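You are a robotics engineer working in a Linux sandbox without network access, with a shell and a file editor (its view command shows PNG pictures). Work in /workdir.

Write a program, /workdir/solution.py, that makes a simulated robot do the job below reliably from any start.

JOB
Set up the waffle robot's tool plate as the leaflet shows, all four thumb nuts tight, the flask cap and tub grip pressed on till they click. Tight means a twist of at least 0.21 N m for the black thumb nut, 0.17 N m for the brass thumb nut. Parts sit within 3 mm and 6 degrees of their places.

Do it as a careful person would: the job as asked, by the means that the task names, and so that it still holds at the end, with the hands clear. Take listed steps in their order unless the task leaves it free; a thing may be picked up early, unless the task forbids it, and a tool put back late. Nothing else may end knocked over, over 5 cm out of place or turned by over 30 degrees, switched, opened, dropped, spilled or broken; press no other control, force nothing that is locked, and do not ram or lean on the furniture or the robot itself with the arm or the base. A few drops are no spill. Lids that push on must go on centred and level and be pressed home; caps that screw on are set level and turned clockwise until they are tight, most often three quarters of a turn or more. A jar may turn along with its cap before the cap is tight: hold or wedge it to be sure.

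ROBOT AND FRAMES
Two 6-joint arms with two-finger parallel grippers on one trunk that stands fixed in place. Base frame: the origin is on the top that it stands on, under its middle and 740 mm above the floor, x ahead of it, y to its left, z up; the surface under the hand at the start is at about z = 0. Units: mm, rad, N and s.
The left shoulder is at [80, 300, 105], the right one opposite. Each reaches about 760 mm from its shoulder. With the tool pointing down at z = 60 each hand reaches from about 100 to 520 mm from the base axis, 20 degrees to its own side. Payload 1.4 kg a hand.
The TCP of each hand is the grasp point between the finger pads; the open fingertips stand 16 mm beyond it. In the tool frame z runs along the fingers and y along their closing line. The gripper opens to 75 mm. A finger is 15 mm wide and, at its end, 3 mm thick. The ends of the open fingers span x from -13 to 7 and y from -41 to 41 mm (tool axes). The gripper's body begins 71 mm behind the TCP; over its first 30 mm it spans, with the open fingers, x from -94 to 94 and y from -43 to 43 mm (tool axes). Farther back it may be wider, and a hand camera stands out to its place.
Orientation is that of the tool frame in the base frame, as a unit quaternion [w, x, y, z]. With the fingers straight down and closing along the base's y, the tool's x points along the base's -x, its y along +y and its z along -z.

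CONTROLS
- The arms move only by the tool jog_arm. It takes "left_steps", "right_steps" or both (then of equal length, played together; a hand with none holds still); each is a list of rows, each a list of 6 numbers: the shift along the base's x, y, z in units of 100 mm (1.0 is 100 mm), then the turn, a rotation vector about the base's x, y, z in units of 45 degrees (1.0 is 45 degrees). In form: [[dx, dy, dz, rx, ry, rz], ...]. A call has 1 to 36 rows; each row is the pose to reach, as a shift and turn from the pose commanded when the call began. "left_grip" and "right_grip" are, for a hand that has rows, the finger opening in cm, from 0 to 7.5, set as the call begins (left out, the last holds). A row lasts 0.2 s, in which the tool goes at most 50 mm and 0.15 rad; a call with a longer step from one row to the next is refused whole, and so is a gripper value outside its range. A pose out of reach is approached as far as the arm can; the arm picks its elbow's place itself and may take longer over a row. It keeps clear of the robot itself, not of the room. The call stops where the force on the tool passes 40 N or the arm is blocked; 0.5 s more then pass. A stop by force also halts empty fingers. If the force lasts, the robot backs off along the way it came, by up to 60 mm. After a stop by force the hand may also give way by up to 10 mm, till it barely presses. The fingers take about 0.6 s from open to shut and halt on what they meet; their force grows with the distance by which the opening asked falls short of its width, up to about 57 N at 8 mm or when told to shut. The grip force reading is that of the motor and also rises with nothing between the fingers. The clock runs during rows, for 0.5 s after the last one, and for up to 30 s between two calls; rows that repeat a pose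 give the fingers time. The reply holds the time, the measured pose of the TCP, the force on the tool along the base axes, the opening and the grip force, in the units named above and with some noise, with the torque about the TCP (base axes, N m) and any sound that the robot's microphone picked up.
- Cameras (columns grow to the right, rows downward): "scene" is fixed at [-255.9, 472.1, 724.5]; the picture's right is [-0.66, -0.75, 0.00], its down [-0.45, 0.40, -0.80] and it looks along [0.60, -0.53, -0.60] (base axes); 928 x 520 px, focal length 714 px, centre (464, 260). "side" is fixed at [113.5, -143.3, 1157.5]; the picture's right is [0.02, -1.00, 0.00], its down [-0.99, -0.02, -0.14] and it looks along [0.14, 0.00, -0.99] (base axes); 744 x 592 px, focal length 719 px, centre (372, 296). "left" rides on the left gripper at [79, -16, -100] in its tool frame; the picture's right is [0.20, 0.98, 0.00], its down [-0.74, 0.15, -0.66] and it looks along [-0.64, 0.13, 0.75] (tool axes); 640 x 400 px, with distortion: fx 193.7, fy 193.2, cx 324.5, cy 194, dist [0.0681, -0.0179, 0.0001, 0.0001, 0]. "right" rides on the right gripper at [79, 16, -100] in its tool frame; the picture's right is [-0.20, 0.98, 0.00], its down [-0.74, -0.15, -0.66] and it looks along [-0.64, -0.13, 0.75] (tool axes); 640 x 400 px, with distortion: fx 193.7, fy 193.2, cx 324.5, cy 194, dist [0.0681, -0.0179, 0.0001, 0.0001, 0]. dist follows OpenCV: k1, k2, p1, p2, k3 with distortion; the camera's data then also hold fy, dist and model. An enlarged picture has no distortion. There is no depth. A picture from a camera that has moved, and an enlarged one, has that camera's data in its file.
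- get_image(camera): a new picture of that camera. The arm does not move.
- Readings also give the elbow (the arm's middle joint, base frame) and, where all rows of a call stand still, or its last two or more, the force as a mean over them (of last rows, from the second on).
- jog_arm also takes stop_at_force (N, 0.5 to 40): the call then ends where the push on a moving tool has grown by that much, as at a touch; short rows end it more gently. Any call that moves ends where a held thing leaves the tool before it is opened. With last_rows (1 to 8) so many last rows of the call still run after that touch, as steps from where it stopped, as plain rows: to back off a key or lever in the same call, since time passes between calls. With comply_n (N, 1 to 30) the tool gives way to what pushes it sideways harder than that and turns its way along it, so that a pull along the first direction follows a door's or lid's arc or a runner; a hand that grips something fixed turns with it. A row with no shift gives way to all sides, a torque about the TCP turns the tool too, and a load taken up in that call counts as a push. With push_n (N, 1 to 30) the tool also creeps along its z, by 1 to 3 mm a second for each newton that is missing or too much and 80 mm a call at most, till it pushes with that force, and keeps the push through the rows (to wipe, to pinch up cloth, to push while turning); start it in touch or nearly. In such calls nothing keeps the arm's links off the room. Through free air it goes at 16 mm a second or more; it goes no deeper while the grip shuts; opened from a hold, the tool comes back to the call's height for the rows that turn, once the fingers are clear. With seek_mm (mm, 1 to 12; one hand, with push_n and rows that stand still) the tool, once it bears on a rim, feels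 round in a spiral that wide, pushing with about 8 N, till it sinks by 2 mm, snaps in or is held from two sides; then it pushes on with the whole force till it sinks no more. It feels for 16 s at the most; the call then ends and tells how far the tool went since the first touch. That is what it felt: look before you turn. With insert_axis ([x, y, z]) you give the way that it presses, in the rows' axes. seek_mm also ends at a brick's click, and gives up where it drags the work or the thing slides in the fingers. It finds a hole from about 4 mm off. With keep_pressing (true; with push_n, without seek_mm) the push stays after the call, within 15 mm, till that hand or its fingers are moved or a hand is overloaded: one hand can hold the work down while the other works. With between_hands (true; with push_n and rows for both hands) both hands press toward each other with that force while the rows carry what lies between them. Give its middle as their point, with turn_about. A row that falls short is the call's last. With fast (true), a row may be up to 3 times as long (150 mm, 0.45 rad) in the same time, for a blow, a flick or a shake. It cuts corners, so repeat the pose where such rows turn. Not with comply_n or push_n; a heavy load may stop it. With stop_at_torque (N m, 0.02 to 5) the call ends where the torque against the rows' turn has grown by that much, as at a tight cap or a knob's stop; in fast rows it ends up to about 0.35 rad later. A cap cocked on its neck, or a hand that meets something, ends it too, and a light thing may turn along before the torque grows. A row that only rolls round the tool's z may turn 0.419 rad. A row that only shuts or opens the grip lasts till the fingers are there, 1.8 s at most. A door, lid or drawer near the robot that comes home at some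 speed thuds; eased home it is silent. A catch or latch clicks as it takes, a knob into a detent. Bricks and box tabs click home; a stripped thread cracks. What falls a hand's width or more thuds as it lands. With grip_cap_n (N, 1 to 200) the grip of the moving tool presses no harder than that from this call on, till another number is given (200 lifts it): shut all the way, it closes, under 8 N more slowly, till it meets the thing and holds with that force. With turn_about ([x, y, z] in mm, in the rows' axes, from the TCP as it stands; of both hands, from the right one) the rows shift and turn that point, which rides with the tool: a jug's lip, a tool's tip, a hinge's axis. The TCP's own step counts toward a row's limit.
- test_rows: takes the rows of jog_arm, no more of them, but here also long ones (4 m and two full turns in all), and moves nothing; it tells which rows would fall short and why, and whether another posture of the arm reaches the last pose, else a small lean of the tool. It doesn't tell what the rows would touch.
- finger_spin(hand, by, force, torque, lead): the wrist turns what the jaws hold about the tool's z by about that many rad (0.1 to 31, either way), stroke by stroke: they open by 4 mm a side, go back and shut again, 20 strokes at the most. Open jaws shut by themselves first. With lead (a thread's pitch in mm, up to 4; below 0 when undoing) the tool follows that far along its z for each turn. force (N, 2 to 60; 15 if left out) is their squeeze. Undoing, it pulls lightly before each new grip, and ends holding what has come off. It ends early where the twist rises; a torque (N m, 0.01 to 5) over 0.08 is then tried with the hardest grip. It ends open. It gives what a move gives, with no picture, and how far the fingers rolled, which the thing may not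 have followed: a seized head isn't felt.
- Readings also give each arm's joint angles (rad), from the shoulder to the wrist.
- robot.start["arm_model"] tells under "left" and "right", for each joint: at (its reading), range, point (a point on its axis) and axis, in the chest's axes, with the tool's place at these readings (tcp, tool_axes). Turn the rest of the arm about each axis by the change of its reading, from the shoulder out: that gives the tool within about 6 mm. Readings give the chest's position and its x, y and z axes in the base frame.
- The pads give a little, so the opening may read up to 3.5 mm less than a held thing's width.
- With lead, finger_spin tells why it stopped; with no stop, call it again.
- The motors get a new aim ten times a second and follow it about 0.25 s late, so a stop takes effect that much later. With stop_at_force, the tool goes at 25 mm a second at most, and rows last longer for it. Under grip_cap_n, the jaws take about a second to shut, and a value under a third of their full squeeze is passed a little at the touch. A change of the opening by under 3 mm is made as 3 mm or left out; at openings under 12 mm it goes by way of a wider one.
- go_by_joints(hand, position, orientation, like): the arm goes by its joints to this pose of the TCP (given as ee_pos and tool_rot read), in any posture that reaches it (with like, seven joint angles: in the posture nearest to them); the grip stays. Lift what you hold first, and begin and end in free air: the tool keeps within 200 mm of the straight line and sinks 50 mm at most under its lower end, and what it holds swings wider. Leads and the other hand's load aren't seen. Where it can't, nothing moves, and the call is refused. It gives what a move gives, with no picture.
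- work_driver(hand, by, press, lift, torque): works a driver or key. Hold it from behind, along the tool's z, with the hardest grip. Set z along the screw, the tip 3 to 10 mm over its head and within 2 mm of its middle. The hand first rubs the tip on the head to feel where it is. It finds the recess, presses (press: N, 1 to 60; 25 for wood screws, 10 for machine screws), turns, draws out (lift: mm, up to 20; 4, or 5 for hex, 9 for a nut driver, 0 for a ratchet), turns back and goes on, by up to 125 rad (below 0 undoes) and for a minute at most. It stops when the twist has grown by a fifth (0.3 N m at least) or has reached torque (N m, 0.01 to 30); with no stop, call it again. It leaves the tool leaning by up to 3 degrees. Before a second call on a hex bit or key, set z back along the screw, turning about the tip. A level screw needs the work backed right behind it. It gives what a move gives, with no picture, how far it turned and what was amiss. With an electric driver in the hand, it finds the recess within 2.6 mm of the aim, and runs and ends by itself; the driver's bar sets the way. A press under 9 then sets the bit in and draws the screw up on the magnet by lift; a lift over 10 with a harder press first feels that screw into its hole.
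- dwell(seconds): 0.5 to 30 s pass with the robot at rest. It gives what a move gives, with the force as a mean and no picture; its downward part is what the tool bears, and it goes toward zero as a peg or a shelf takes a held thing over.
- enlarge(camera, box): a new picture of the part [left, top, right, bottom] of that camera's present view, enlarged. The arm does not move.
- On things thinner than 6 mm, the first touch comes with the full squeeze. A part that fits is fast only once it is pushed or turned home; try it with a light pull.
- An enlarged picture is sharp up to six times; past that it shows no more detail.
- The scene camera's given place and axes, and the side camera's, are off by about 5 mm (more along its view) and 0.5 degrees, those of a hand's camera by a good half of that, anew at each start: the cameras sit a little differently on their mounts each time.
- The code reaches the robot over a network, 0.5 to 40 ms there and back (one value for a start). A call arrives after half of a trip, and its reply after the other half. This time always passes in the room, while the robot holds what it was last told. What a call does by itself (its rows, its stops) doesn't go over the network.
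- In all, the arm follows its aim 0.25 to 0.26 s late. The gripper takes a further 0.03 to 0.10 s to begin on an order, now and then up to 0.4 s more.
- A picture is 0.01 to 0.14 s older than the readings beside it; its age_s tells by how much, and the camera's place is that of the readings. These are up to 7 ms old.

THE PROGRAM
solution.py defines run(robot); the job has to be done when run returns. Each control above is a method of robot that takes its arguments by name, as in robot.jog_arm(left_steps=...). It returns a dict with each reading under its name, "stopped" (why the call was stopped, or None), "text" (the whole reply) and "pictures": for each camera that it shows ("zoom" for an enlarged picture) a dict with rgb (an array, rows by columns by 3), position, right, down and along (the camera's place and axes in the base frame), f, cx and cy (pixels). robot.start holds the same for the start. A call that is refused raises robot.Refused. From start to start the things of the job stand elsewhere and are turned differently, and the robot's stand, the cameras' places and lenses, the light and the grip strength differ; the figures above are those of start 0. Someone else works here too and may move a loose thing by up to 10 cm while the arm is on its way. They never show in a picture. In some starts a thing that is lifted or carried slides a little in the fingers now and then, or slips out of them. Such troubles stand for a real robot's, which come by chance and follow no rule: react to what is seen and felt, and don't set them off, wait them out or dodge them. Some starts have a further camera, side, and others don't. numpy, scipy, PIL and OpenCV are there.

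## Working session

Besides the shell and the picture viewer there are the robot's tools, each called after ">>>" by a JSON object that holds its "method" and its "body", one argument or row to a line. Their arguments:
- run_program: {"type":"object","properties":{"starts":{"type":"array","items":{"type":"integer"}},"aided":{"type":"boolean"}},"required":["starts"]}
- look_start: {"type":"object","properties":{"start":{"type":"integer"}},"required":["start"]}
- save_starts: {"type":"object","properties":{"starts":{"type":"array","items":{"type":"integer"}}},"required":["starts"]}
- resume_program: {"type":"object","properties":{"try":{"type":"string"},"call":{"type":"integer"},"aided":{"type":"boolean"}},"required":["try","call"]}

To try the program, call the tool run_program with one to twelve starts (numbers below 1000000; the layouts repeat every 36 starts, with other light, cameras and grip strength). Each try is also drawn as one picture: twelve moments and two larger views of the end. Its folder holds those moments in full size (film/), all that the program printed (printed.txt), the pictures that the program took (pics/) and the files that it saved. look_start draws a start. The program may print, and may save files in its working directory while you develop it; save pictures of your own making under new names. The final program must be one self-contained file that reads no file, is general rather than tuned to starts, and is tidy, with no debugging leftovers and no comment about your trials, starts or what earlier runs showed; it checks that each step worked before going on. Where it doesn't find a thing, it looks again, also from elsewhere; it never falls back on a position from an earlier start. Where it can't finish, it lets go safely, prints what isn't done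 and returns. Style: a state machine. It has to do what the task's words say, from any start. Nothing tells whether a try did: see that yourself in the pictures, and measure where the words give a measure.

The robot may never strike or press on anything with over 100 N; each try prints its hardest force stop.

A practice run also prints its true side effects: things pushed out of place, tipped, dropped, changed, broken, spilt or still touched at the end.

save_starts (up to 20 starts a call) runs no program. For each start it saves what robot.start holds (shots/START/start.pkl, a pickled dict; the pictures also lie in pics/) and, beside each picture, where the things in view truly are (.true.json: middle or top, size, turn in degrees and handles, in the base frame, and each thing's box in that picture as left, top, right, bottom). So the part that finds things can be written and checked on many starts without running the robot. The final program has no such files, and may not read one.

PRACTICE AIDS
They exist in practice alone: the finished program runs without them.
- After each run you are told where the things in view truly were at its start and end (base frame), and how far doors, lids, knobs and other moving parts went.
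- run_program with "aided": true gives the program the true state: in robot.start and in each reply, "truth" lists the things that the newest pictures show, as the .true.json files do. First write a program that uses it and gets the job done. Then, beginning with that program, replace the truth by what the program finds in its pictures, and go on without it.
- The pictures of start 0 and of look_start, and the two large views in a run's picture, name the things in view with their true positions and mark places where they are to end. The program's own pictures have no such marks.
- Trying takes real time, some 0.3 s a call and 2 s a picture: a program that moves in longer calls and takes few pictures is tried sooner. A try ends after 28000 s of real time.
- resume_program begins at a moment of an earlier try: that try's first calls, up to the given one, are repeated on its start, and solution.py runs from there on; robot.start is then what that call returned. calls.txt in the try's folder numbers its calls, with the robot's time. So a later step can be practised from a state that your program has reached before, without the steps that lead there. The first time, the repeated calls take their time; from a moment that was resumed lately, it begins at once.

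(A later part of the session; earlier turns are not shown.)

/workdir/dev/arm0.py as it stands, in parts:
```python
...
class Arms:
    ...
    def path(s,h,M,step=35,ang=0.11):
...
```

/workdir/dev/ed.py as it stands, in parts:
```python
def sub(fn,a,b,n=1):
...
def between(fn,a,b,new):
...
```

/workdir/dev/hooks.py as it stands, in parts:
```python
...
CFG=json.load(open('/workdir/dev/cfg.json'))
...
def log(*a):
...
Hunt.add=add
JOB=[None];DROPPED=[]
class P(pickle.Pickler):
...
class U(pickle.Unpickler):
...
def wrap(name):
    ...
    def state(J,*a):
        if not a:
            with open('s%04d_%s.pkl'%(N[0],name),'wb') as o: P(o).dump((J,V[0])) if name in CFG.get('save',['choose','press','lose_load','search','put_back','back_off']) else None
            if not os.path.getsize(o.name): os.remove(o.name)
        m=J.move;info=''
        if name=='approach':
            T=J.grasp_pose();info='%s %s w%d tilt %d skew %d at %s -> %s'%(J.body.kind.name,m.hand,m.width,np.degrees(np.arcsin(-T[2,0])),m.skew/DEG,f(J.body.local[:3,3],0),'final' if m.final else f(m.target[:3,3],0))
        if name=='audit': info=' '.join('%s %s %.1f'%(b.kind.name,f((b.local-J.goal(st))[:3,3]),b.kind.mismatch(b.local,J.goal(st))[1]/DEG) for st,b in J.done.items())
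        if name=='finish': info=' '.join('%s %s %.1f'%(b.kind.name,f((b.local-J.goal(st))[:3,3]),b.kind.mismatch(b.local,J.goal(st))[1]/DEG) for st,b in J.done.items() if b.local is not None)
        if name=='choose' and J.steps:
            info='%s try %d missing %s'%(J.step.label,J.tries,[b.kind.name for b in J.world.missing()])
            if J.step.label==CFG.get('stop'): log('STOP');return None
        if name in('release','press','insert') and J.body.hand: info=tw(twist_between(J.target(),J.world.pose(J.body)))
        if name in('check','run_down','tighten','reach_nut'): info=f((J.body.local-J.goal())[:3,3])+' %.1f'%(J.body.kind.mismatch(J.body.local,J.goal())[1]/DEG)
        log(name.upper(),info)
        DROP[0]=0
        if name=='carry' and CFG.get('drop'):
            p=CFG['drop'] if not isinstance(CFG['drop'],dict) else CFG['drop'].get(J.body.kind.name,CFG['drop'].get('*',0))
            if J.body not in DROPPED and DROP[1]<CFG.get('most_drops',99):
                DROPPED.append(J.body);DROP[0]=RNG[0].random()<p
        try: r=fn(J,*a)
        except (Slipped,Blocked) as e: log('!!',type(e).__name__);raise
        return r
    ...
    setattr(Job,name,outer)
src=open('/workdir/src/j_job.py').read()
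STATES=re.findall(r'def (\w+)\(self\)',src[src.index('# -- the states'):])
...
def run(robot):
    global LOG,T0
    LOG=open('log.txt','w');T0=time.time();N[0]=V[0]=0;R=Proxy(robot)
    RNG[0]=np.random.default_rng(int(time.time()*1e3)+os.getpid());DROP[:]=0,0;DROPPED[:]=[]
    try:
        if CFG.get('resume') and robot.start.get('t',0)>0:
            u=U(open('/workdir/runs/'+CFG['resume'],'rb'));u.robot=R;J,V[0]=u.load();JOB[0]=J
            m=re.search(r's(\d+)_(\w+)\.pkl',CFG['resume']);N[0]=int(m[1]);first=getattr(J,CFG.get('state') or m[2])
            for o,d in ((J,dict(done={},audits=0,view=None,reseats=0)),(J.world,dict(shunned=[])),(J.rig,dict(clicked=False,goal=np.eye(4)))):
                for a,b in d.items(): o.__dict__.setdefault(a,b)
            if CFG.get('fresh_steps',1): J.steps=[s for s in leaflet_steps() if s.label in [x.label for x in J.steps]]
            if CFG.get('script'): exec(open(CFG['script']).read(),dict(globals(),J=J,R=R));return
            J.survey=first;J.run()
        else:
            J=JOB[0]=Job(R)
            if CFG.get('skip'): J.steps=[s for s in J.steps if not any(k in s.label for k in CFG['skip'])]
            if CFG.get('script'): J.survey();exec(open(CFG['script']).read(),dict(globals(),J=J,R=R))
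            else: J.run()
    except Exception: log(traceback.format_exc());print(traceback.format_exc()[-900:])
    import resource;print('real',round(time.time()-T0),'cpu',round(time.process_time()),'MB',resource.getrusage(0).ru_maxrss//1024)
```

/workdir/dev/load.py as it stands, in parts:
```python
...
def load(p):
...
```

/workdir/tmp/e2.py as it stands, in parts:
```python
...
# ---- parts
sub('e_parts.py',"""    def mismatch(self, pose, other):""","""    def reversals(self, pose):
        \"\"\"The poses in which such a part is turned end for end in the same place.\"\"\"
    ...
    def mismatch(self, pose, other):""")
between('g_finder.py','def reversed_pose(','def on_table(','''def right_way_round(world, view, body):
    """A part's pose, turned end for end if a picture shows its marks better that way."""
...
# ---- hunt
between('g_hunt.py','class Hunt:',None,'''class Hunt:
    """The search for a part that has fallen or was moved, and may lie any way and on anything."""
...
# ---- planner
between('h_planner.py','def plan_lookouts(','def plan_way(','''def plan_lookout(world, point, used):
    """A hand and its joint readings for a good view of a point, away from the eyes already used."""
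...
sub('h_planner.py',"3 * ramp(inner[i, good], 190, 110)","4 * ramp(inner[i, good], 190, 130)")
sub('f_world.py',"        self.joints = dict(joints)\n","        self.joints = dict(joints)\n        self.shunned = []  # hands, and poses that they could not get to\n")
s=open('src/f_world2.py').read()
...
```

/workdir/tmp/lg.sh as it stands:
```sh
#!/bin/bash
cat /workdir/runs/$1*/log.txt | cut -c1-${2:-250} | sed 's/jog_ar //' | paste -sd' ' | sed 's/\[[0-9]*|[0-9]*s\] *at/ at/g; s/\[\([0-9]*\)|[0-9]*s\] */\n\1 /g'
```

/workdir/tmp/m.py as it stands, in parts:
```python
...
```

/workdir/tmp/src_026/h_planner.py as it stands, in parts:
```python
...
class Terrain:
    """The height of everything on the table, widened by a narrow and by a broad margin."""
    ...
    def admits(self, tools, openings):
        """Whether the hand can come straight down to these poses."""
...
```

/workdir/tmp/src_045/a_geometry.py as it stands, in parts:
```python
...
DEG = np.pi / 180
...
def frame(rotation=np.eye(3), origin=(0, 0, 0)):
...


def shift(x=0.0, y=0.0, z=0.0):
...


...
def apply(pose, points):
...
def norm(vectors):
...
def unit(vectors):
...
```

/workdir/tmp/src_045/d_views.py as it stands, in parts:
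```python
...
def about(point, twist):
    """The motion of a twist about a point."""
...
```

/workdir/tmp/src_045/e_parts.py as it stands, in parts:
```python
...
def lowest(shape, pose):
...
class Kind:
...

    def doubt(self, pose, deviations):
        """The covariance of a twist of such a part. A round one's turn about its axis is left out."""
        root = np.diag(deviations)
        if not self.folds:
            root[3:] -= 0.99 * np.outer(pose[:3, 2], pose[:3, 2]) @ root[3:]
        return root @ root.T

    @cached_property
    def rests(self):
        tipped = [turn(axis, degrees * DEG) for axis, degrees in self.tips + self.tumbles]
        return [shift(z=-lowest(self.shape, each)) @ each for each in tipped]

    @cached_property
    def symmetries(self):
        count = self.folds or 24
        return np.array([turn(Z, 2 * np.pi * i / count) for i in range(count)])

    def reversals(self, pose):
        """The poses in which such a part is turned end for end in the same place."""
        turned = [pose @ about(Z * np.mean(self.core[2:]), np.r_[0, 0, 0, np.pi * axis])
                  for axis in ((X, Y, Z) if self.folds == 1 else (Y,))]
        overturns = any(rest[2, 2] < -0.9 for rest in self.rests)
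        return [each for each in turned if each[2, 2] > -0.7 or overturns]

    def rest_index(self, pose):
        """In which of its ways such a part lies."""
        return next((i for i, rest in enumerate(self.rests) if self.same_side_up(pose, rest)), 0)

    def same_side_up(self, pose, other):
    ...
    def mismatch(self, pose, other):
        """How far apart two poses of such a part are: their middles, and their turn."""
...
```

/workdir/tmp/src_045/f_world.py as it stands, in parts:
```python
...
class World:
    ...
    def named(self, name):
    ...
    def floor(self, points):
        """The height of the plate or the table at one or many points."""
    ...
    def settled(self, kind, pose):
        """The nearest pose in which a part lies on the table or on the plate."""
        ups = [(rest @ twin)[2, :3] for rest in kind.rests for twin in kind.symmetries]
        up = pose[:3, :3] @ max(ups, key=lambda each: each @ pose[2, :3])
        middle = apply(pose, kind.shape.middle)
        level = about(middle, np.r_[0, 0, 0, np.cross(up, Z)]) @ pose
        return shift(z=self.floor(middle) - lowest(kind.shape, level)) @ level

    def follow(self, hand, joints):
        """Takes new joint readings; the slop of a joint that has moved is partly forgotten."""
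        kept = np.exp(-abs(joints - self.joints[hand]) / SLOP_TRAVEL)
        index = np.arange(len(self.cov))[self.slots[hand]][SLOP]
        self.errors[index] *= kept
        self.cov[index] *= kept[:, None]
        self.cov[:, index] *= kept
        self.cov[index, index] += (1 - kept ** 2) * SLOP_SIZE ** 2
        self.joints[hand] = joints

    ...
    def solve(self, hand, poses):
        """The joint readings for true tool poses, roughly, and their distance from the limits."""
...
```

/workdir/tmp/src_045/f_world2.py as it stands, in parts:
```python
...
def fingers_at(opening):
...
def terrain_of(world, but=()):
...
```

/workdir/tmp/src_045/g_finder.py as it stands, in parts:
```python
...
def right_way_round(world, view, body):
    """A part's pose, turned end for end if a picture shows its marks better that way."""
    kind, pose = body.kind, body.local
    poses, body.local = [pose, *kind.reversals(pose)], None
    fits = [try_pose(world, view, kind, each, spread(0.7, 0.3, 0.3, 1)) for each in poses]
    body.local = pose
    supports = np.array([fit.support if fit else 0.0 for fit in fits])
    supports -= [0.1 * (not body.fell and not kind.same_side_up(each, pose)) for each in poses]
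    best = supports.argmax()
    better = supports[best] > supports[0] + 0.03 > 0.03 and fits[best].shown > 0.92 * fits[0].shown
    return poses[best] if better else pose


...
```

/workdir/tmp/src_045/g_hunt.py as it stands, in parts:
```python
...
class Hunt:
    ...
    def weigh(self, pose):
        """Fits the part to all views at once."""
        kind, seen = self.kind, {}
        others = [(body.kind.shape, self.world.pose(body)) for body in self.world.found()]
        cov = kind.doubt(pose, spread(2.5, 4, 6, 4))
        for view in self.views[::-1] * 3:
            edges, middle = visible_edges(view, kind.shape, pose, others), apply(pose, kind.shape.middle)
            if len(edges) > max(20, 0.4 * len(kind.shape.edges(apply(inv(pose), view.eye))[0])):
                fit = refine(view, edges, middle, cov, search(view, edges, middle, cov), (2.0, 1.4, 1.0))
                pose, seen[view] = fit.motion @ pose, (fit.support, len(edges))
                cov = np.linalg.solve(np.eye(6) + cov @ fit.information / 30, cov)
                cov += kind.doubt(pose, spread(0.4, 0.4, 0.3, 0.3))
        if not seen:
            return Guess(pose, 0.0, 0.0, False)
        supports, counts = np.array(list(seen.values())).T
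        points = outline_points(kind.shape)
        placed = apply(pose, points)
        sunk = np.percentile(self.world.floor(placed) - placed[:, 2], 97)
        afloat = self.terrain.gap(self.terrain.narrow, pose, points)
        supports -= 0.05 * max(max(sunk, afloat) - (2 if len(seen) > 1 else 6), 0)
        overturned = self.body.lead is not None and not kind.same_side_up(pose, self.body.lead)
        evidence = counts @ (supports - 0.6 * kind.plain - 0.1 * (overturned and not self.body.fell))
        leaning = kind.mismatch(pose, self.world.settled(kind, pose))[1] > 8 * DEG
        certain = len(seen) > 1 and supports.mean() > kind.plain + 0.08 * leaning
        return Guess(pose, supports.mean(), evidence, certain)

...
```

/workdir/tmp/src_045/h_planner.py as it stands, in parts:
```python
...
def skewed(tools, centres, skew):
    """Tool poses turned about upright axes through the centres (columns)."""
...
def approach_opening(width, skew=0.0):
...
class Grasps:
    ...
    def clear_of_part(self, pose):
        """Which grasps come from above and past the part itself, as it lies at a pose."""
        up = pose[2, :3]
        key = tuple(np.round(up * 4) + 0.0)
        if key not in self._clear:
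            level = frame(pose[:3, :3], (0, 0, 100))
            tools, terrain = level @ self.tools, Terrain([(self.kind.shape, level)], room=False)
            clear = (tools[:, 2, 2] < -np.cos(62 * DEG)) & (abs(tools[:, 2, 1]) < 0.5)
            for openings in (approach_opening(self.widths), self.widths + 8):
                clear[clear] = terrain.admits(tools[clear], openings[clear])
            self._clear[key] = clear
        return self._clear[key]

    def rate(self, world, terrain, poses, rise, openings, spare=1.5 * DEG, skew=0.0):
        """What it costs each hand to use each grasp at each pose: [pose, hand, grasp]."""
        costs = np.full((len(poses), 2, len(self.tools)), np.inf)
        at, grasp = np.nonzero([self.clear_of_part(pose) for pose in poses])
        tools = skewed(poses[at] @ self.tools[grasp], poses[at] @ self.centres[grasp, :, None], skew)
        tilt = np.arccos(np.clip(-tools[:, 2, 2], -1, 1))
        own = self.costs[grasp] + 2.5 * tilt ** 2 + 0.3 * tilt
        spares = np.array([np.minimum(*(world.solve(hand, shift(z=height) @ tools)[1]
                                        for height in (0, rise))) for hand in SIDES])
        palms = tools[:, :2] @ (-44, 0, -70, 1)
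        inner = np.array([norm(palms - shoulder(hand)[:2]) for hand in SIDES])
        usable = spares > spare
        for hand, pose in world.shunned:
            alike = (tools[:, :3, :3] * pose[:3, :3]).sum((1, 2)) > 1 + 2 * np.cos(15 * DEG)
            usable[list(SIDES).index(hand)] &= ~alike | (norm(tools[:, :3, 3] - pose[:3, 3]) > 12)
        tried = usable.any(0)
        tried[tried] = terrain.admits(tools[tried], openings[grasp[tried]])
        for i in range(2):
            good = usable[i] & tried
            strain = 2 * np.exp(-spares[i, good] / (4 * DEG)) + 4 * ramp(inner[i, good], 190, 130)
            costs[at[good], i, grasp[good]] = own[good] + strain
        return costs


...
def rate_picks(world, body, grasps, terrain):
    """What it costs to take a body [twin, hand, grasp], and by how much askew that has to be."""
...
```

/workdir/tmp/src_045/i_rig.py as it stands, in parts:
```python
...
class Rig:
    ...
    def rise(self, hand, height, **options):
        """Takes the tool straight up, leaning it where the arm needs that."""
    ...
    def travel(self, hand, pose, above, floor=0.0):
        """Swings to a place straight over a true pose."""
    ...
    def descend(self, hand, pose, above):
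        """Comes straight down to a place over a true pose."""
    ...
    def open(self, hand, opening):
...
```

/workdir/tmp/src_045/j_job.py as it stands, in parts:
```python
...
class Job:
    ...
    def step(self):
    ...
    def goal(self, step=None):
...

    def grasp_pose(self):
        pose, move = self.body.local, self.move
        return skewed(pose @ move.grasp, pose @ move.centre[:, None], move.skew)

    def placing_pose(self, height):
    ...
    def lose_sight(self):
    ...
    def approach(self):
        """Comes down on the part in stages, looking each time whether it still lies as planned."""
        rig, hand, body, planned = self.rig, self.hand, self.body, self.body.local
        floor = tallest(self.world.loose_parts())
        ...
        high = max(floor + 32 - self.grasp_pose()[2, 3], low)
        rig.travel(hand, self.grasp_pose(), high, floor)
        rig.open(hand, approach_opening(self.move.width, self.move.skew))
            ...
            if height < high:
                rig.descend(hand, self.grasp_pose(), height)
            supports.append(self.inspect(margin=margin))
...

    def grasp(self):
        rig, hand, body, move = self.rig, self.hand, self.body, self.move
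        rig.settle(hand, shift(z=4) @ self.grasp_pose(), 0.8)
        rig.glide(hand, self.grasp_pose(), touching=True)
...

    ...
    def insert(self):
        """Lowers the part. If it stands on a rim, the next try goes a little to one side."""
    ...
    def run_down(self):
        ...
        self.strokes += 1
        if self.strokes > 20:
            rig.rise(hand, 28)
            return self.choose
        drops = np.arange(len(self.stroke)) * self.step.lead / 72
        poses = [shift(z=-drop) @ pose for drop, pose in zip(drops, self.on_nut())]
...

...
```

View /workdir/tmp/o.png

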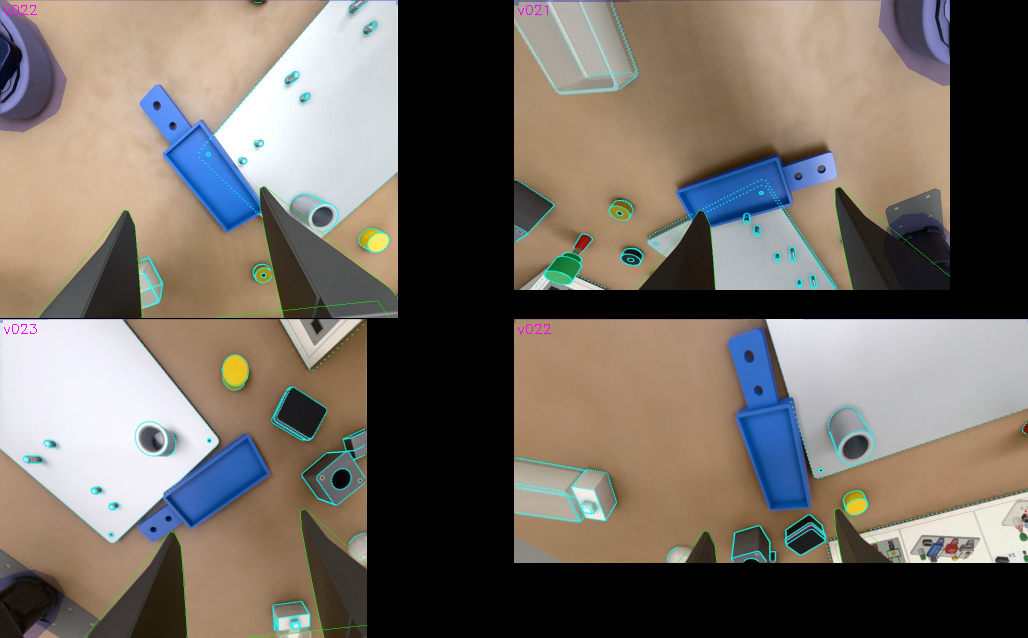

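```bash
cd /workdir; cat > tmp/q.py <<'EOF'
import sys; sys.path.insert(0,'/workdir/dev')
from load import *
for p in ('045_start43/s0089_choose','045_start46/s0100_choose'):
    J=load(p);w=J.world;b=w.named('cradle')[0];g=J.grasps[b.kind]
    T=terrain_of(w,but=[b]);c=g.clear_of_part(b.local)
    print(p,'clear',c.sum(),'up',b.local[2,:3].round(2))
    tools=b.local@g.tools
    for i in np.nonzero(c)[0][::7]:
        t=tools[i:i+1];o=approach_opening(g.widths[i])
        print(i,g.centres[i][:3],g.costs[i],'tilt %d'%np.degrees(np.arccos(-t[0,2,2])),'body %.1f fing %.1f'%(T.gap(T.broad,t,BODY_POINTS)[0],T.gap(T.narrow,t,fingers_at(o))[0]),[round(np.degrees(w.solve(h,t[0])[1])) for h in SIDES])
    picks,skew=rate_picks(w,b,g,T);print(np.isfinite(picks).sum(),skew)
EOF
python3 tmp/q.py | head -60
```

```text
045_start43/s0089_choose clear 0 up [-0.26 -0.04  0.96]
0 -0.6981317007977318
045_start46/s0100_choose clear 0 up [-0.23 -0.    0.97]
0 -0.6981317007977318
```

```bash
cd /workdir; tmp/lg.sh 045_start38 200 > tmp/l.txt; awk '$1>=252 && $1<=332' tmp/l.txt | grep -v "^[0-9]* [lr] " | cut -c1-150 | head -60
```

```text
252 view 46 right cradle 0.95 plate 0.89 holder 1.00 grip 0.66 nut 0.92 flask 0.69 
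252 hunt nut 37 poses -> [241.9 -355.1 28.4][-178 -17 -3] 0.74 62 True 7s 
252 CHOOSE black nut of the tub cradle try 1 missing [] 
254 APPROACH nut right w28 tilt -39 skew 0 at [242 -355 28] -> [466 -157 17] 
257 view 47 right cradle 0.95 plate 0.82 nut 0.85 
259 view 48 right nut 0.80 
259 CHOOSE black nut of the tub cradle try 2 missing [] 
261 APPROACH nut right w28 tilt 0 skew 0 at [242 -355 7] -> final 
264 view 49 right cradle 0.88 plate 0.79 nut 0.87 
266 view 50 right nut 0.69 plate 0.86 
268 view 51 right nut 0.66 plate 0.81 
268 GRASP  
273 view 52 right plate 0.92 nut 0.63 
273 held err [5.9 -54.7 -7.2][-0.1 0.1 -18.9] slide [-0.4 -0.1 -0.8][0.2 -0.3 0.0] 
273 CARRY  
275 view 53 right cradle 0.90 plate 0.89 nut 0.75 
275 held err [-1.7 0.6 22.4][0.1 0.4 0.2] slide [-0.5 -0.1 -0.7][0.2 -0.2 0.0] 
275 ALIGN  
277 view 54 right cradle 0.93 plate 0.98 nut 0.79 
277 held err [-0.3 0.2 14.4][0.2 -0.3 0.0] slide [-0.5 -0.1 -0.7][0.2 -0.2 0.0] 
277 INSERT [-0.3 0.2 14.4][0.2 -0.3 0.0] 
278 RELEASE [0.4 -0.8 5.5][0.1 0.2 -0.2] 
281 view 55 right cradle 0.96 nut 0.80 
281 CHOOSE black nut of the tub cradle try 3 missing [] 
281 REACH_NUT [-2.1 0.0 -1.5] 1.0 
284 view 56 right nut 0.78 cradle 1.00 plate 0.85 
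285 RUN_DOWN [-0.3 -0.5 -4.8] 0.6 
288 view 57 right cradle 0.99 plate 0.68 nut 0.75 
288 RUN_DOWN [-0.1 -0.4 -5.1] 0.3 
291 view 58 right cradle 0.98 plate 0.70 nut 0.79 
291 RUN_DOWN [-0.1 -0.5 -5.3] 0.2 
294 view 59 right cradle 0.96 plate 0.68 nut 0.75 
294 RUN_DOWN [-0.2 -0.5 -5.0] 0.3 
297 view 60 right cradle 0.95 plate 0.66 nut 0.79 
297 RUN_DOWN [-0.2 -0.5 -5.0] 0.3 
300 view 61 right cradle 0.89 plate 0.72 nut 0.73 
300 RUN_DOWN [-0.1 -0.5 -5.4] 0.4 
303 view 62 right cradle 0.79 plate 0.78 nut 0.74 
303 TIGHTEN [-0.0 -0.6 -5.3] 0.5 
319 !! Blocked 
319 BACK_OFF  
327 gated plate 0.73 50/30 
327 view 63 right cradle 0.64 holder 0.77 plate 0.49 skewer 0.89 dock 0.71 nut 0.82 cap 0.85 nut 0.66 clamp 0.97 brass 0.69 
327 CHOOSE black nut of the tub cradle try 4 missing [] 
329 APPROACH nut right w28 tilt 0 skew 0 at [237 -301 17] -> final 
332 view 64 right cradle 0.90 plate 0.81 
332 SEARCH  
```

```bash
cd /workdir; awk '$1>=277 && $1<=320' tmp/l.txt | grep "^[0-9]* [lr] " | cut -c1-200 | head -40; r=runs/045_start38; python3 tmp/m.py tmp/o.png 3 0.6 $r/v047.jpg $r/v048.jpg $r/v050.jpg $r/v054.jpg $r/v055.jpg $r/v057.jpg
```

```text
278 r 4 [0.3 -0.3 -9.0]  -> [237.2 -302.2 50.1] F [-0 0 1] M [0.00 0.04 0.00] gap 26.7 52.3   t342  at [0.4 -0.8 0.5] 
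279 r 1 [0.0 0.0 0.0] {'right_grip': 3.3} -> [237.2 -302.0 49.2] F [3 -1 1] M [-0.01 0.04 0.02] gap 32.8 0.1   t343 
280 r 4 [0.4 -0.7 30.3]  -> [238.0 -301.7 78.8] F [-2 -0 -2] M [-0.02 -0.01 0.04] gap 32.8 0.1   t344  at [0.9 0.3 1.5] 
282 r 20 [1.5 6.1 -16.8]  -> [237.8 -297.0 62.9] F [1 1 2] M [-0.01 0.01 0.01] gap 32.8 0.1   t349  at [-0.8 -0.1 -0.0] 
283 r 1 [0.0 0.0 0.0] {'right_grip': 4.0} -> [237.9 -297.4 62.6] F [-2 -0 -2] M [-0.02 0.02 -0.03] gap 39.7 0.1   t350 
285 r 4 [2.4 -1.0 -26.8]  -> [240.8 -298.3 37.0] F [-2 1 5] M [0.07 -0.03 -0.02] gap 39.7 0.1   t352  at [0.5 -1.1 1.0] 
286 r 13 [-7.8 2.8 -1.6] {'grip_cap_n': 26, 'stop_at_torque': 0.1, 'fast': True, 'right_grip': 0.0} -> [234.5 -294.6 36.4] F [1 -3 8] M [-0.01 0.06 0.10] gap 27.0 22.9   t358  at [0.1 0.5 1.7] 
287 r 13 [5.8 -1.6 0.6] {'fast': True, 'right_grip': 4.0} -> [240.7 -302.4 37.5] F [2 -2 4] M [0.02 -0.10 -0.13] gap 39.7 0.0   t361  at [0.5 -5.4 2.3] 
289 r 14 [-4.5 9.5 0.6] {'grip_cap_n': 26, 'stop_at_torque': 0.1, 'fast': True, 'right_grip': 0.0} -> [237.3 -289.3 36.7] F [2 -3 6] M [-0.13 0.07 0.08] gap 27.0 24.7   t367  at [2.9 3.2 2.1] 
290 r 14 [3.9 -3.7 -3.0] {'fast': True, 'right_grip': 4.0} -> [241.8 -304.7 37.3] F [2 -3 5] M [-0.10 -0.20 -0.15] gap 39.7 0.1   t371  at [1.8 -8.0 2.6] 
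292 r 14 [-3.1 12.2 4.3] {'grip_cap_n': 26, 'stop_at_torque': 0.1, 'fast': True, 'right_grip': 0.0} -> [237.8 -288.4 36.5] F [-2 -5 12] M [-0.21 0.08 0.11] gap 26.7 24.7   t376  at [3.4 3.6 1.9] 
293 r 14 [1.1 -4.1 -6.4] {'fast': True, 'right_grip': 4.0} -> [240.4 -302.2 36.7] F [1 -6 8] M [0.00 -0.20 -0.11] gap 39.4 0.0   t379  at [0.5 -5.6 2.1] 
295 r 14 [-0.4 9.2 7.0] {'grip_cap_n': 26, 'stop_at_torque': 0.1, 'fast': True, 'right_grip': 0.0} -> [237.0 -288.8 36.2] F [-1 -8 15] M [-0.19 0.15 0.15] gap 26.4 23.4   t384  at [3.2 3.3 2.0] 
296 r 13 [-0.1 -3.7 -8.6] {'fast': True, 'right_grip': 4.0} -> [242.0 -303.6 36.6] F [-1 -5 12] M [-0.27 -0.36 -0.22] gap 39.1 0.1   t388  at [2.1 -6.8 2.0] 
298 r 14 [1.1 11.7 12.3] {'grip_cap_n': 26, 'stop_at_torque': 0.1, 'fast': True, 'right_grip': 0.0} -> [238.9 -285.9 36.9] F [-1 -12 12] M [-0.19 0.05 0.12] gap 26.4 25.4   t393  at [4.6 5.0 2.2] 
299 r 14 [-3.3 -4.3 -13.0] {'fast': True, 'right_grip': 4.0} -> [204.3 -290.5 30.3] F [-4 -4 8] M [0.02 -0.13 -0.15] gap 38.6 0.1   t396  at [-35.5 6.0 -4.3] 
301 r 18 [33.8 -17.9 13.6] {'grip_cap_n': 26, 'stop_at_torque': 0.1, 'fast': True, 'right_grip': 0.0} -> [222.6 -278.6 32.6] F [4 0 0] M [0.01 0.04 -0.03] gap 0.0 0.0 stopped in row   at [-15.2 15.0 -
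302 r 7 [48.8 3.5 5.0] {'fast': True, 'right_grip': 4.0} -> [206.8 -290.2 31.6] F [-13 1 19] M [0.29 -0.38 -0.02] gap 38.3 0.0   t404  at [-34.8 5.1 -4.0] 
304 r 1 [0.0 0.0 0.0] {'grip_cap_n': 200.0, 'right_grip': 0.0} -> [223.3 -281.5 29.2] F [-10 3 11] M [-0.14 0.17 -0.06] gap 0.0 35.5   t405 
305 r 4 [37.1 -4.0 12.9]  -> [225.9 -281.6 29.9] F [-22 3 11] M [0.10 -0.05 -0.05] gap 0.0 34.9   t406  at [-17.3 15.3 -6.2] 
306 r 3 [-0.1 -0.5 -1.1]  -> [226.6 -281.6 29.6] F [-15 6 12] M [0.01 0.34 -0.01] gap 0.0 35.0   t408  at [-16.3 15.4 -6.5] 
307 r 3 [0.1 -0.3 -1.0]  -> [227.1 -281.5 29.6] F [-20 5 9] M [-0.15 0.12 0.02] gap 0.0 34.7   t409  at [-15.8 15.8 -6.5] 
308 r 3 [0.1 -0.4 -1.0]  -> [227.8 -281.4 29.7] F [-22 2 3] M [0.14 0.15 0.00] gap 0.0 35.7   t410  at [-15.0 16.3 -6.4] 
309 r 3 [0.1 -0.5 -1.0]  -> [228.3 -280.9 29.8] F [-17 5 4] M [0.01 0.32 0.05] gap 0.0 35.4   t411  at [-14.4 17.0 -6.3] 
310 r 3 [0.1 -0.6 -1.0]  -> [228.7 -280.9 29.6] F [-23 7 5] M [-0.14 -0.04 0.05] gap 0.0 34.7   t412  at [-13.9 17.3 -6.6] 
311 r 3 [0.1 -0.8 -1.0]  -> [228.6 -281.0 29.5] F [-19 7 5] M [-0.24 0.17 0.00] gap 0.0 34.8   t413  at [-13.9 17.5 -6.7] 
312 r 3 [0.1 -0.8 -1.0]  -> [228.9 -281.1 29.2] F [-19 4 10] M [0.26 0.33 -0.01] gap 0.0 35.1   t415  at [-13.5 17.7 -7.0] 
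313 r 3 [0.1 -0.9 -0.9]  -> [229.6 -281.1 29.7] F [-22 5 2] M [-0.05 -0.02 0.01] gap 0.0 35.4   t416  at [-12.6 17.9 -6.5] 
314 r 3 [0.4 -0.9 0.5]  -> [230.2 -281.0 29.9] F [-20 6 -4] M [-0.06 0.14 0.01] gap 0.0 35.4   t417  at [-11.9 18.3 -6.3] 
315 r 3 [0.0 -1.1 -0.8]  -> [230.3 -281.4 29.8] F [-19 8 -2] M [-0.19 0.11 0.00] gap 0.0 34.7   t418  at [-11.6 18.1 -6.5] 
316 r 3 [-0.0 -1.1 -0.8]  -> [230.5 -282.0 30.1] F [-20 6 -2] M [-0.17 0.08 0.03] gap 0.0 34.9   t419  at [-11.2 17.8 -6.2] 
317 r 3 [-0.1 -1.1 -0.8]  -> [231.0 -281.9 30.4] F [-23 5 -7] M [0.02 0.00 0.00] gap 0.0 34.5   t420  at [-10.5 18.1 -5.9] 
318 r 3 [-0.1 -1.2 -0.7]  -> [231.3 -282.0 31.1] F [-18 7 -7] M [-0.07 0.03 -0.02] gap 0.0 35.0   t422  at [-9.9 18.2 -5.2] 
319 r 7 [-5.6 9.8 10.1] {'fast': True, 'right_grip': 4.0} -> [196.9 -291.4 31.9] F [-2 1 -2] M [0.02 0.09 -0.05] gap 40.0 0.0 stopped in row 7 (right hand): the arm was blocked (hand  at [-44.9 5.0 -4
320 r 5 [65.7 16.3 34.8]  -> [268.2 -275.1 64.3] F [-0 1 -2] M [0.07 0.07 -0.06] gap 40.0 0.1  stops so far: 1 t426  at [71.3 16.5 2.3] 
```

View /workdir/tmp/o.png

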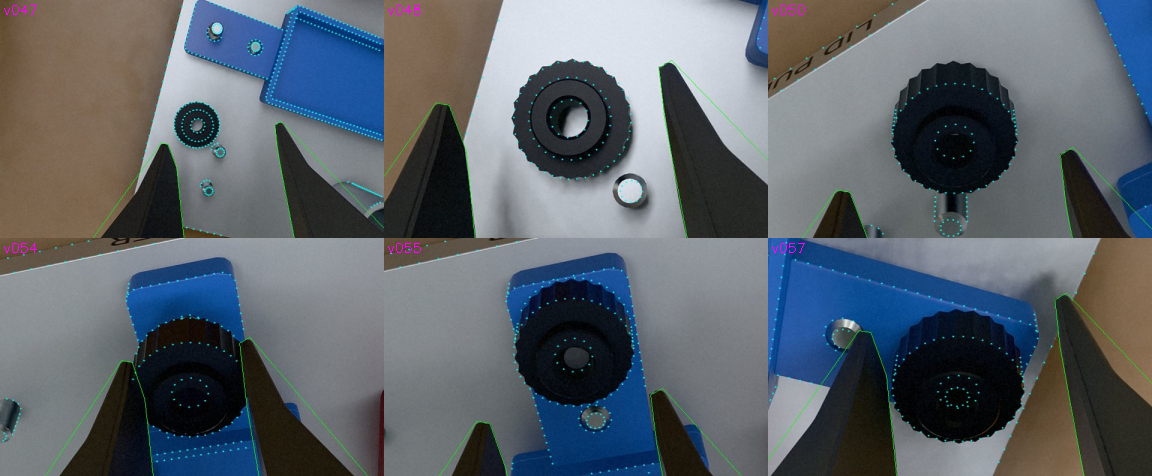

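```bash
cd /workdir; cat > tmp/e1.py <<'EOF'
import sys; sys.path.insert(0,'/workdir/dev')
from ed import *
sub('e_parts.py',"""    def reversals(self, pose):""","""    @cached_property
    def ups(self):
        \"\"\"The directions in the part that can point straight up when it lies at rest.\"\"\"
        return np.vstack([(rest @ self.symmetries)[:, 2, :3] for rest in self.rests])

    def upright(self, pose):
        \"\"\"The direction that would be straight up if a part at this pose did not lean.\"\"\"
        return pose[:3, :3] @ self.ups[(self.ups @ pose[2, :3]).argmax()]

    def levelled(self, pose):
        axis = np.cross(self.upright(pose), Z)
        return about(apply(pose, self.shape.middle), np.r_[0, 0, 0, axis / np.sinc(np.arcsin(norm(axis)) / np.pi)]) @ pose

    def reversals(self, pose):""")
between('f_world.py',"        ups = [(rest @ twin)","    def follow(","""        level = kind.levelled(pose)
        return shift(z=self.floor(apply(pose, kind.shape.middle)) - lowest(kind.shape, level)) @ level

""")
sub('g_hunt.py',"leaning = kind.mismatch(pose, self.world.settled(kind, pose))[1] > 8 * DEG","leaning = kind.upright(pose)[2] < np.cos(8 * DEG)")
between('h_planner.py',"        up = pose[2, :3]\n","    def rate(self","""        key = (self.kind.ups @ pose[2, :3]).argmax()
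        if key not in self._clear:
            level = frame(self.kind.levelled(pose)[:3, :3], (0, 0, 100))
            tools, terrain = level @ self.tools, Terrain([(self.kind.shape, level)], room=False)
            clear = (tools[:, 2, 2] < -np.cos(62 * DEG)) & (abs(tools[:, 2, 1]) < 0.5)
            for openings in (approach_opening(self.widths), self.widths + 8):
                clear[clear] = terrain.admits(tools[clear], openings[clear])
            self._clear[key] = clear
        return self._clear[key]

""")
sub('h_planner.py',"""        usable = spares > spare
""","""        usable = (spares > spare) & (tilt < 65 * DEG)
""")
sub('g_finder.py',"""    poses, body.local = [pose, *kind.reversals(pose)], None
""","""    poses = [each for each in (pose, *kind.reversals(pose))
             if abs(lowest(kind.shape, each) - lowest(kind.shape, pose)) < 2.5]
    body.local = None
""")
sub('j_job.py',"""    def grasp_pose(self):
        pose, move = self.body.local, self.move
        return skewed(pose @ move.grasp, pose @ move.centre[:, None], move.skew)
""","""    def grasp_pose(self, height=0.0):
        \"\"\"The tool's pose in the grasp, shifted so that from this height it meets a leaning part squarely.\"\"\"
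        pose, move = self.body.local, self.move
        lean = self.body.kind.upright(pose)[:2] * min(height, 25)
        return shift(*lean) @ skewed(pose @ move.grasp, pose @ move.centre[:, None], move.skew)
""")
sub('j_job.py',"rig.travel(hand, self.grasp_pose(), high, floor)","rig.travel(hand, self.grasp_pose(high), high, floor)")
sub('j_job.py',"rig.descend(hand, self.grasp_pose(), height)","rig.descend(hand, self.grasp_pose(height), height)")
sub('j_job.py',"shift(z=4) @ self.grasp_pose(), 0.8)","shift(z=4) @ self.grasp_pose(4), 0.8)")
sub('j_job.py',"""        if self.strokes > 20:
            rig.rise(hand, 28)
            return self.choose
""","""        if self.strokes > 20 or (body.local - self.goal())[2, 3] < -3:
            rig.rise(hand, 28, touching=True)
            return self.lose_sight()
""")
EOF
python3 tmp/e1.py; python3 tmp/q.py | head -24; sed -n 1,94p src/a_geometry.py | grep -n "def \|^[A-Z]"
```

```text
045_start43/s0089_choose clear 248 up [-0.26 -0.04  0.96]
0 [  0. -45.   9.] 0.0 tilt 15 body 64.5 fing 4.5 [-2, 24]
7 [  0. -45.   9.] 0.6 tilt 23 body 35.4 fing 5.4 [7, 26]
14 [  0. -45.   9.] 1.2 tilt 40 body -544.6 fing 5.9 [16, 25]
91 [  0. -45.   9.] 0.6 tilt 63 body -20.1 fing 3.6 [-33, -31]
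98 [  0. -45.   9.] 1.2 tilt 44 body 29.8 fing 5.2 [-22, -5]
105 [  0. -45.   9.] 0.0 tilt 19 body 74.0 fing 3.7 [-7, 19]
112 [  0. -45.   9.] 0.6 tilt 19 body 47.2 fing 5.7 [14, 22]
200 [  0. -45.   9.] 1.2 tilt 58 body -11.1 fing 4.6 [31, 10]
207 [  0. -45.   9.] 0.0 tilt 31 body 61.0 fing 2.8 [29, 26]
214 [  0. -45.   9.] 0.6 tilt 17 body 72.1 fing 6.0 [25, 24]
221 [  0. -10.   9.] 2.2 tilt 17 body 54.4 fing 3.8 [-4, 24]
307 [  0. -10.   9.] 1.6 tilt 63 body -37.6 fing 2.0 [-34, -36]
314 [  0. -10.   9.] 2.2 tilt 44 body 16.5 fing 2.7 [-25, -11]
321 [  0. -10.   9.] 1.0 tilt 19 body 72.6 fing -1.9 [-12, 13]
328 [  0. -10.   9.] 1.6 tilt 19 body 45.7 fing 1.2 [11, 20]
335 [  0. -10.   9.] 2.2 tilt 35 body 11.1 fing -0.6 [-5, 14]
344 [  0. -10.   9.] 2.2 tilt 63 body -85.2 fing -14.6 [-30, -29]
420 [  0. -10.   9.] 1.0 tilt 40 body 37.0 fing 1.0 [30, 26]
427 [  0. -10.   9.] 1.6 tilt 23 body 72.2 fing 2.4 [26, 25]
434 [ 0. 40.  9.] 5.2 tilt 15 body 64.8 fing 4.8 [-15, 11]
522 [ 0. 40.  9.] 4.0 tilt 63 body -25.5 fing -10.8 [-47, -41]
529 [ 0. 40.  9.] 4.6 tilt 44 body 23.5 fing 0.2 [-28, -18]
536 [ 0. 40.  9.] 5.2 tilt 26 body 60.0 fing 3.0 [-21, -1]
3:The parts are found by fitting edge models to the cameras' pictures. One Kalman filter holds
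20:DEG = np.pi / 180
21:X, Y, Z = np.eye(3)
24:def rot(vector):
29:def rotvec(matrix):
34:def frame(rotation=np.eye(3), origin=(0, 0, 0)):
40:def shift(x=0.0, y=0.0, z=0.0):
44:def turn(axis, angle):
48:def inv(pose):
53:def apply(pose, points):
57:def nudged(pose, twist):
62:def twist_between(start, end):
67:def lever(offset):
75:def both(rotation):
80:def heading(pose):
84:def norm(vectors):
88:def unit(vectors):
92:def grid(*axes):
```

```bash
cd /workdir; sed -n 84,94p src/a_geometry.py; cat > tmp/e1.py <<'EOF'
import sys; sys.path.insert(0,'/workdir/dev')
from ed import *
between('e_parts.py',"        axis = np.cross(self.upright","    def reversals","""        up = self.upright(pose)
        lean = unit(np.cross(up, Z)) * np.arccos(min(up[2], 1))
        return about(apply(pose, self.shape.middle), np.r_[0, 0, 0, lean]) @ pose

""")
s=open('/workdir/dev/hooks.py').read()
s=s.replace("""        if CFG.get('resume') and robot.start.get('t',0)>0:
""","""        if CFG.get('resume') and robot.start.get('t',0)>0:
            if isinstance(CFG['resume'],list):
                def far(p):
                    u=U(open('/workdir/runs/'+p,'rb'));u.robot=R;r=u.load()[0].rig.reply
                    return sum(norm(np.array(r[h+'_ee_pos'])-robot.start[h+'_ee_pos']) for h in SIDES)+abs(r['t']-robot.start['t'])/20
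                CFG['resume']=min(CFG['resume'],key=far);log('resume',CFG['resume'])
""")
s=s.replace("if J.step.label==CFG.get('stop'):","if J.step.label==CFG.get('stop') or CFG.get('steps') and len(J.steps)<=LEFT[0]-CFG['steps']:")
s=s.replace("JOB=[None];","LEFT=[17];JOB=[None];").replace("            if CFG.get('script'): exec(open(CFG['script']).read(),dict(globals(),J=J,R=R));return","            LEFT[0]=len(J.steps)\n            if CFG.get('script'): exec(open(CFG['script']).read(),dict(globals(),J=J,R=R));return")
open('/workdir/dev/hooks.py','w').write(s)
EOF
python3 tmp/e1.py; echo '{"keep":0,"steps":1,"resume":["045_start43/s0089_choose.pkl","045_start46/s0100_choose.pkl","045_start38/s0252_choose.pkl"]}' > dev/cfg.json; python3 tmp/q.py | head -2
```

```text
def norm(vectors):
    return np.linalg.norm(vectors, axis=-1)


def unit(vectors):
    return vectors / (norm(vectors)[..., None] + 1e-12)


def grid(*axes):
    """All combinations of the values on the axes, one in each row."""
    return np.stack(np.meshgrid(*axes, indexing='ij'), -1).reshape(-1, len(axes)).astype(float)
045_start43/s0089_choose clear 248 up [-0.26 -0.04  0.96]
0 [  0. -45.   9.] 0.0 tilt 15 body 64.5 fing 4.5 [-2, 24]
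```

>>> {"method": "resume_program", "body": {
  "try": "045_start43",
  "call": 89
}}

```text
start 43: the program ran to its end; ended at 175 s after 30 calls; force stops 0; side effects: none; picture: runs/046_start43/film.png
truly, at the start (base frame, mm): fork dock middle [186.0, 542.0, 6.0], turned 148.0 degrees; flask holder middle [309.0, 509.0, 18.0], turned -179.0 degrees; tub cradle middle [185.0, 43.0, 8.0], turned -102.0 degrees; fork body middle [80.0, 533.0, 23.0], turned 72.0 degrees; fork skewer middle [420.0, 622.0, 6.0], turned -9.0 degrees; fork skewer middle [288.0, 753.0, 6.0], turned -55.0 degrees; fork clamp middle [510.0, 616.0, 8.0], turned 94.0 degrees; small flask middle [437.0, 251.0, 46.0], turned -51.0 degrees; small batter tub middle [255.0, -138.0, 23.0], turned 154.0 degrees; corded pull block middle [453.0, -175.0, 16.0], turned -8.0 degrees; oil brush middle [496.0, 31.0, 36.0], turned -128.0 degrees; black thumb nut middle [503.0, 399.0, 8.0], turned -24.0 degrees; black thumb nut middle [152.0, 237.0, 8.0], turned -97.0 degrees; black thumb nut middle [461.0, 89.0, 8.0], turned 16.0 degrees; brass thumb nut middle [396.0, 19.0, 8.0], turned -134.0 degrees; flask cap middle [475.0, 157.0, 9.0], turned -34.0 degrees
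truly, at the end (base frame, mm): fork dock middle [186.0, 542.0, 6.0], turned 148.0 degrees; flask holder middle [309.0, 509.0, 18.0], turned -179.0 degrees; tub cradle middle [315.0, 200.0, 20.0], turned -90.0 degrees; fork body middle [80.0, 533.0, 23.0], turned 72.0 degrees; fork skewer middle [420.0, 622.0, 6.0], turned -9.0 degrees; fork skewer middle [288.0, 753.0, 6.0], turned -55.0 degrees; fork clamp middle [510.0, 616.0, 8.0], turned 94.0 degrees; small flask middle [437.0, 251.0, 46.0], turned -51.0 degrees; small batter tub middle [255.0, -138.0, 23.0], turned 154.0 degrees; corded pull block middle [453.0, -175.0, 16.0], turned -8.0 degrees; oil brush middle [496.0, 31.0, 36.0], turned -128.0 degrees; black thumb nut middle [503.0, 399.0, 8.0], turned -24.0 degrees; black thumb nut middle [152.0, 237.0, 8.0], turned -97.0 degrees; black thumb nut middle [461.0, 89.0, 8.0], turned 16.0 degrees; brass thumb nut middle [396.0, 19.0, 8.0], turned -134.0 degrees; flask cap middle [475.0, 157.0, 9.0], turned -34.0 degrees
real 31 cpu 4 MB 175
```

>>> {"method": "resume_program", "body": {
  "try": "045_start46",
  "call": 100
}}

```text
start 46: the program ran to its end; ended at 167 s after 26 calls; force stops 0; side effects: none; picture: runs/047_start46/film.png
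truly, at the start (base frame, mm): fork dock middle [279.0, 61.0, 6.0], turned -90.0 degrees; flask holder middle [329.0, 182.0, 18.0], turned 9.0 degrees; tub cradle middle [347.0, -408.0, 8.0], turned -93.0 degrees; fork body middle [111.0, 157.0, 23.0], turned 75.0 degrees; fork skewer middle [413.0, 118.0, 6.0], turned -2.0 degrees; fork skewer middle [183.0, 157.0, 6.0], turned -171.0 degrees; fork clamp middle [346.0, 321.0, 8.0], turned 116.0 degrees; small flask middle [481.0, -575.0, 46.0], turned 167.0 degrees; small batter tub middle [300.0, -630.0, 23.0], turned -35.0 degrees; corded pull block middle [506.0, -364.0, 16.0], turned -67.0 degrees; oil brush middle [447.0, -84.0, 36.0], turned -106.0 degrees; black thumb nut middle [448.0, -20.0, 8.0], turned -18.0 degrees; black thumb nut middle [132.0, -1.0, 8.0], turned 134.0 degrees; black thumb nut middle [486.0, 86.0, 8.0], turned 74.0 degrees; brass thumb nut middle [148.0, -65.0, 8.0], turned -108.0 degrees; flask cap middle [476.0, -282.0, 9.0], turned -128.0 degrees
truly, at the end (base frame, mm): fork dock middle [279.0, 61.0, 6.0], turned -90.0 degrees; flask holder middle [329.0, 182.0, 18.0], turned 9.0 degrees; tub cradle middle [315.0, -200.0, 20.0], turned -90.0 degrees; fork body middle [111.0, 157.0, 23.0], turned 75.0 degrees; fork skewer middle [413.0, 118.0, 6.0], turned -2.0 degrees; fork skewer middle [183.0, 157.0, 6.0], turned -171.0 degrees; fork clamp middle [346.0, 321.0, 8.0], turned 116.0 degrees; small flask middle [481.0, -575.0, 46.0], turned 167.0 degrees; small batter tub middle [300.0, -630.0, 23.0], turned -35.0 degrees; corded pull block middle [506.0, -364.0, 16.0], turned -67.0 degrees; oil brush middle [447.0, -84.0, 36.0], turned -106.0 degrees; black thumb nut middle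 [448.0, -20.0, 8.0], turned -18.0 degrees; black thumb nut middle [132.0, -1.0, 8.0], turned 134.0 degrees; black thumb nut middle [486.0, 86.0, 8.0], turned 74.0 degrees; brass thumb nut middle [148.0, -65.0, 8.0], turned -108.0 degrees; flask cap middle [476.0, -282.0, 9.0], turned -128.0 degrees
real 25 cpu 5 MB 202
```

>>> {"method": "resume_program", "body": {
  "try": "045_start38",
  "call": 252
}}

```text
start 38: the program ran to its end; ended at 473 s after 91 calls; force stops 0; side effects: none; picture: runs/048_start38/film.png
truly, at the start (base frame, mm): fork dock middle [291.0, 56.0, 6.0], turned -122.0 degrees; flask holder middle [454.0, 17.0, 18.0], turned 13.0 degrees; tub cradle middle [244.0, -528.0, 8.0], turned -114.0 degrees; fork body middle [216.0, 231.0, 23.0], turned -61.0 degrees; fork skewer middle [593.0, -1.0, 6.0], turned -46.0 degrees; fork skewer middle [86.0, 117.0, 6.0], turned 35.0 degrees; fork clamp middle [473.0, 186.0, 8.0], turned -82.0 degrees; small flask middle [169.0, -667.0, 46.0], turned -151.0 degrees; small batter tub middle [530.0, -637.0, 23.0], turned 66.0 degrees; corded pull block middle [365.0, -678.0, 16.0], turned -131.0 degrees; oil brush middle [428.0, -545.0, 36.0], turned 81.0 degrees; black thumb nut middle [354.0, 148.0, 8.0], turned 5.0 degrees; black thumb nut middle [508.0, -253.0, 8.0], turned 2.0 degrees; black thumb nut middle [446.0, -270.0, 8.0], turned 52.0 degrees; brass thumb nut middle [189.0, -78.0, 8.0], turned -126.0 degrees; flask cap middle [450.0, -85.0, 9.0], turned -159.0 degrees
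truly, at the end (base frame, mm): fork dock middle [276.0, -125.0, 18.0], turned -90.0 degrees; flask holder middle [279.0, -215.0, 30.0], turned -91.0 degrees; tub cradle middle [315.0, -300.0, 20.0], turned -90.0 degrees; fork body middle [216.0, 231.0, 23.0], turned -61.0 degrees; fork skewer middle [593.0, -1.0, 6.0], turned -46.0 degrees; fork skewer middle [86.0, 117.0, 6.0], turned 35.0 degrees; fork clamp middle [473.0, 186.0, 8.0], turned -82.0 degrees; small flask middle [169.0, -667.0, 46.0], turned -151.0 degrees; small batter tub middle [530.0, -637.0, 23.0], turned 66.0 degrees; corded pull block middle [365.0, -678.0, 16.0], turned -131.0 degrees; oil brush middle [428.0, -545.0, 36.0], turned 81.0 degrees; black thumb nut middle [354.0, 148.0, 8.0], turned 5.0 degrees; black thumb nut middle [508.0, -253.0, 8.0], turned 2.0 degrees; black thumb nut middle [237.0, -300.0, 30.0], turned 10.0 degrees; brass thumb nut middle [189.0, -78.0, 8.0], turned -126.0 degrees; flask cap middle [450.0, -85.0, 9.0], turned -159.0 degrees
real 155 cpu 14 MB 426
```

```bash
cd /workdir; echo '{"keep":0,"drop":0.3}' > dev/cfg.json; rm -rf tmp/src_045; cp -r src tmp/src_049; df -h /workdir | tail -1
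```

```text
/dev/vda        252G   14G   68G  17% /
```

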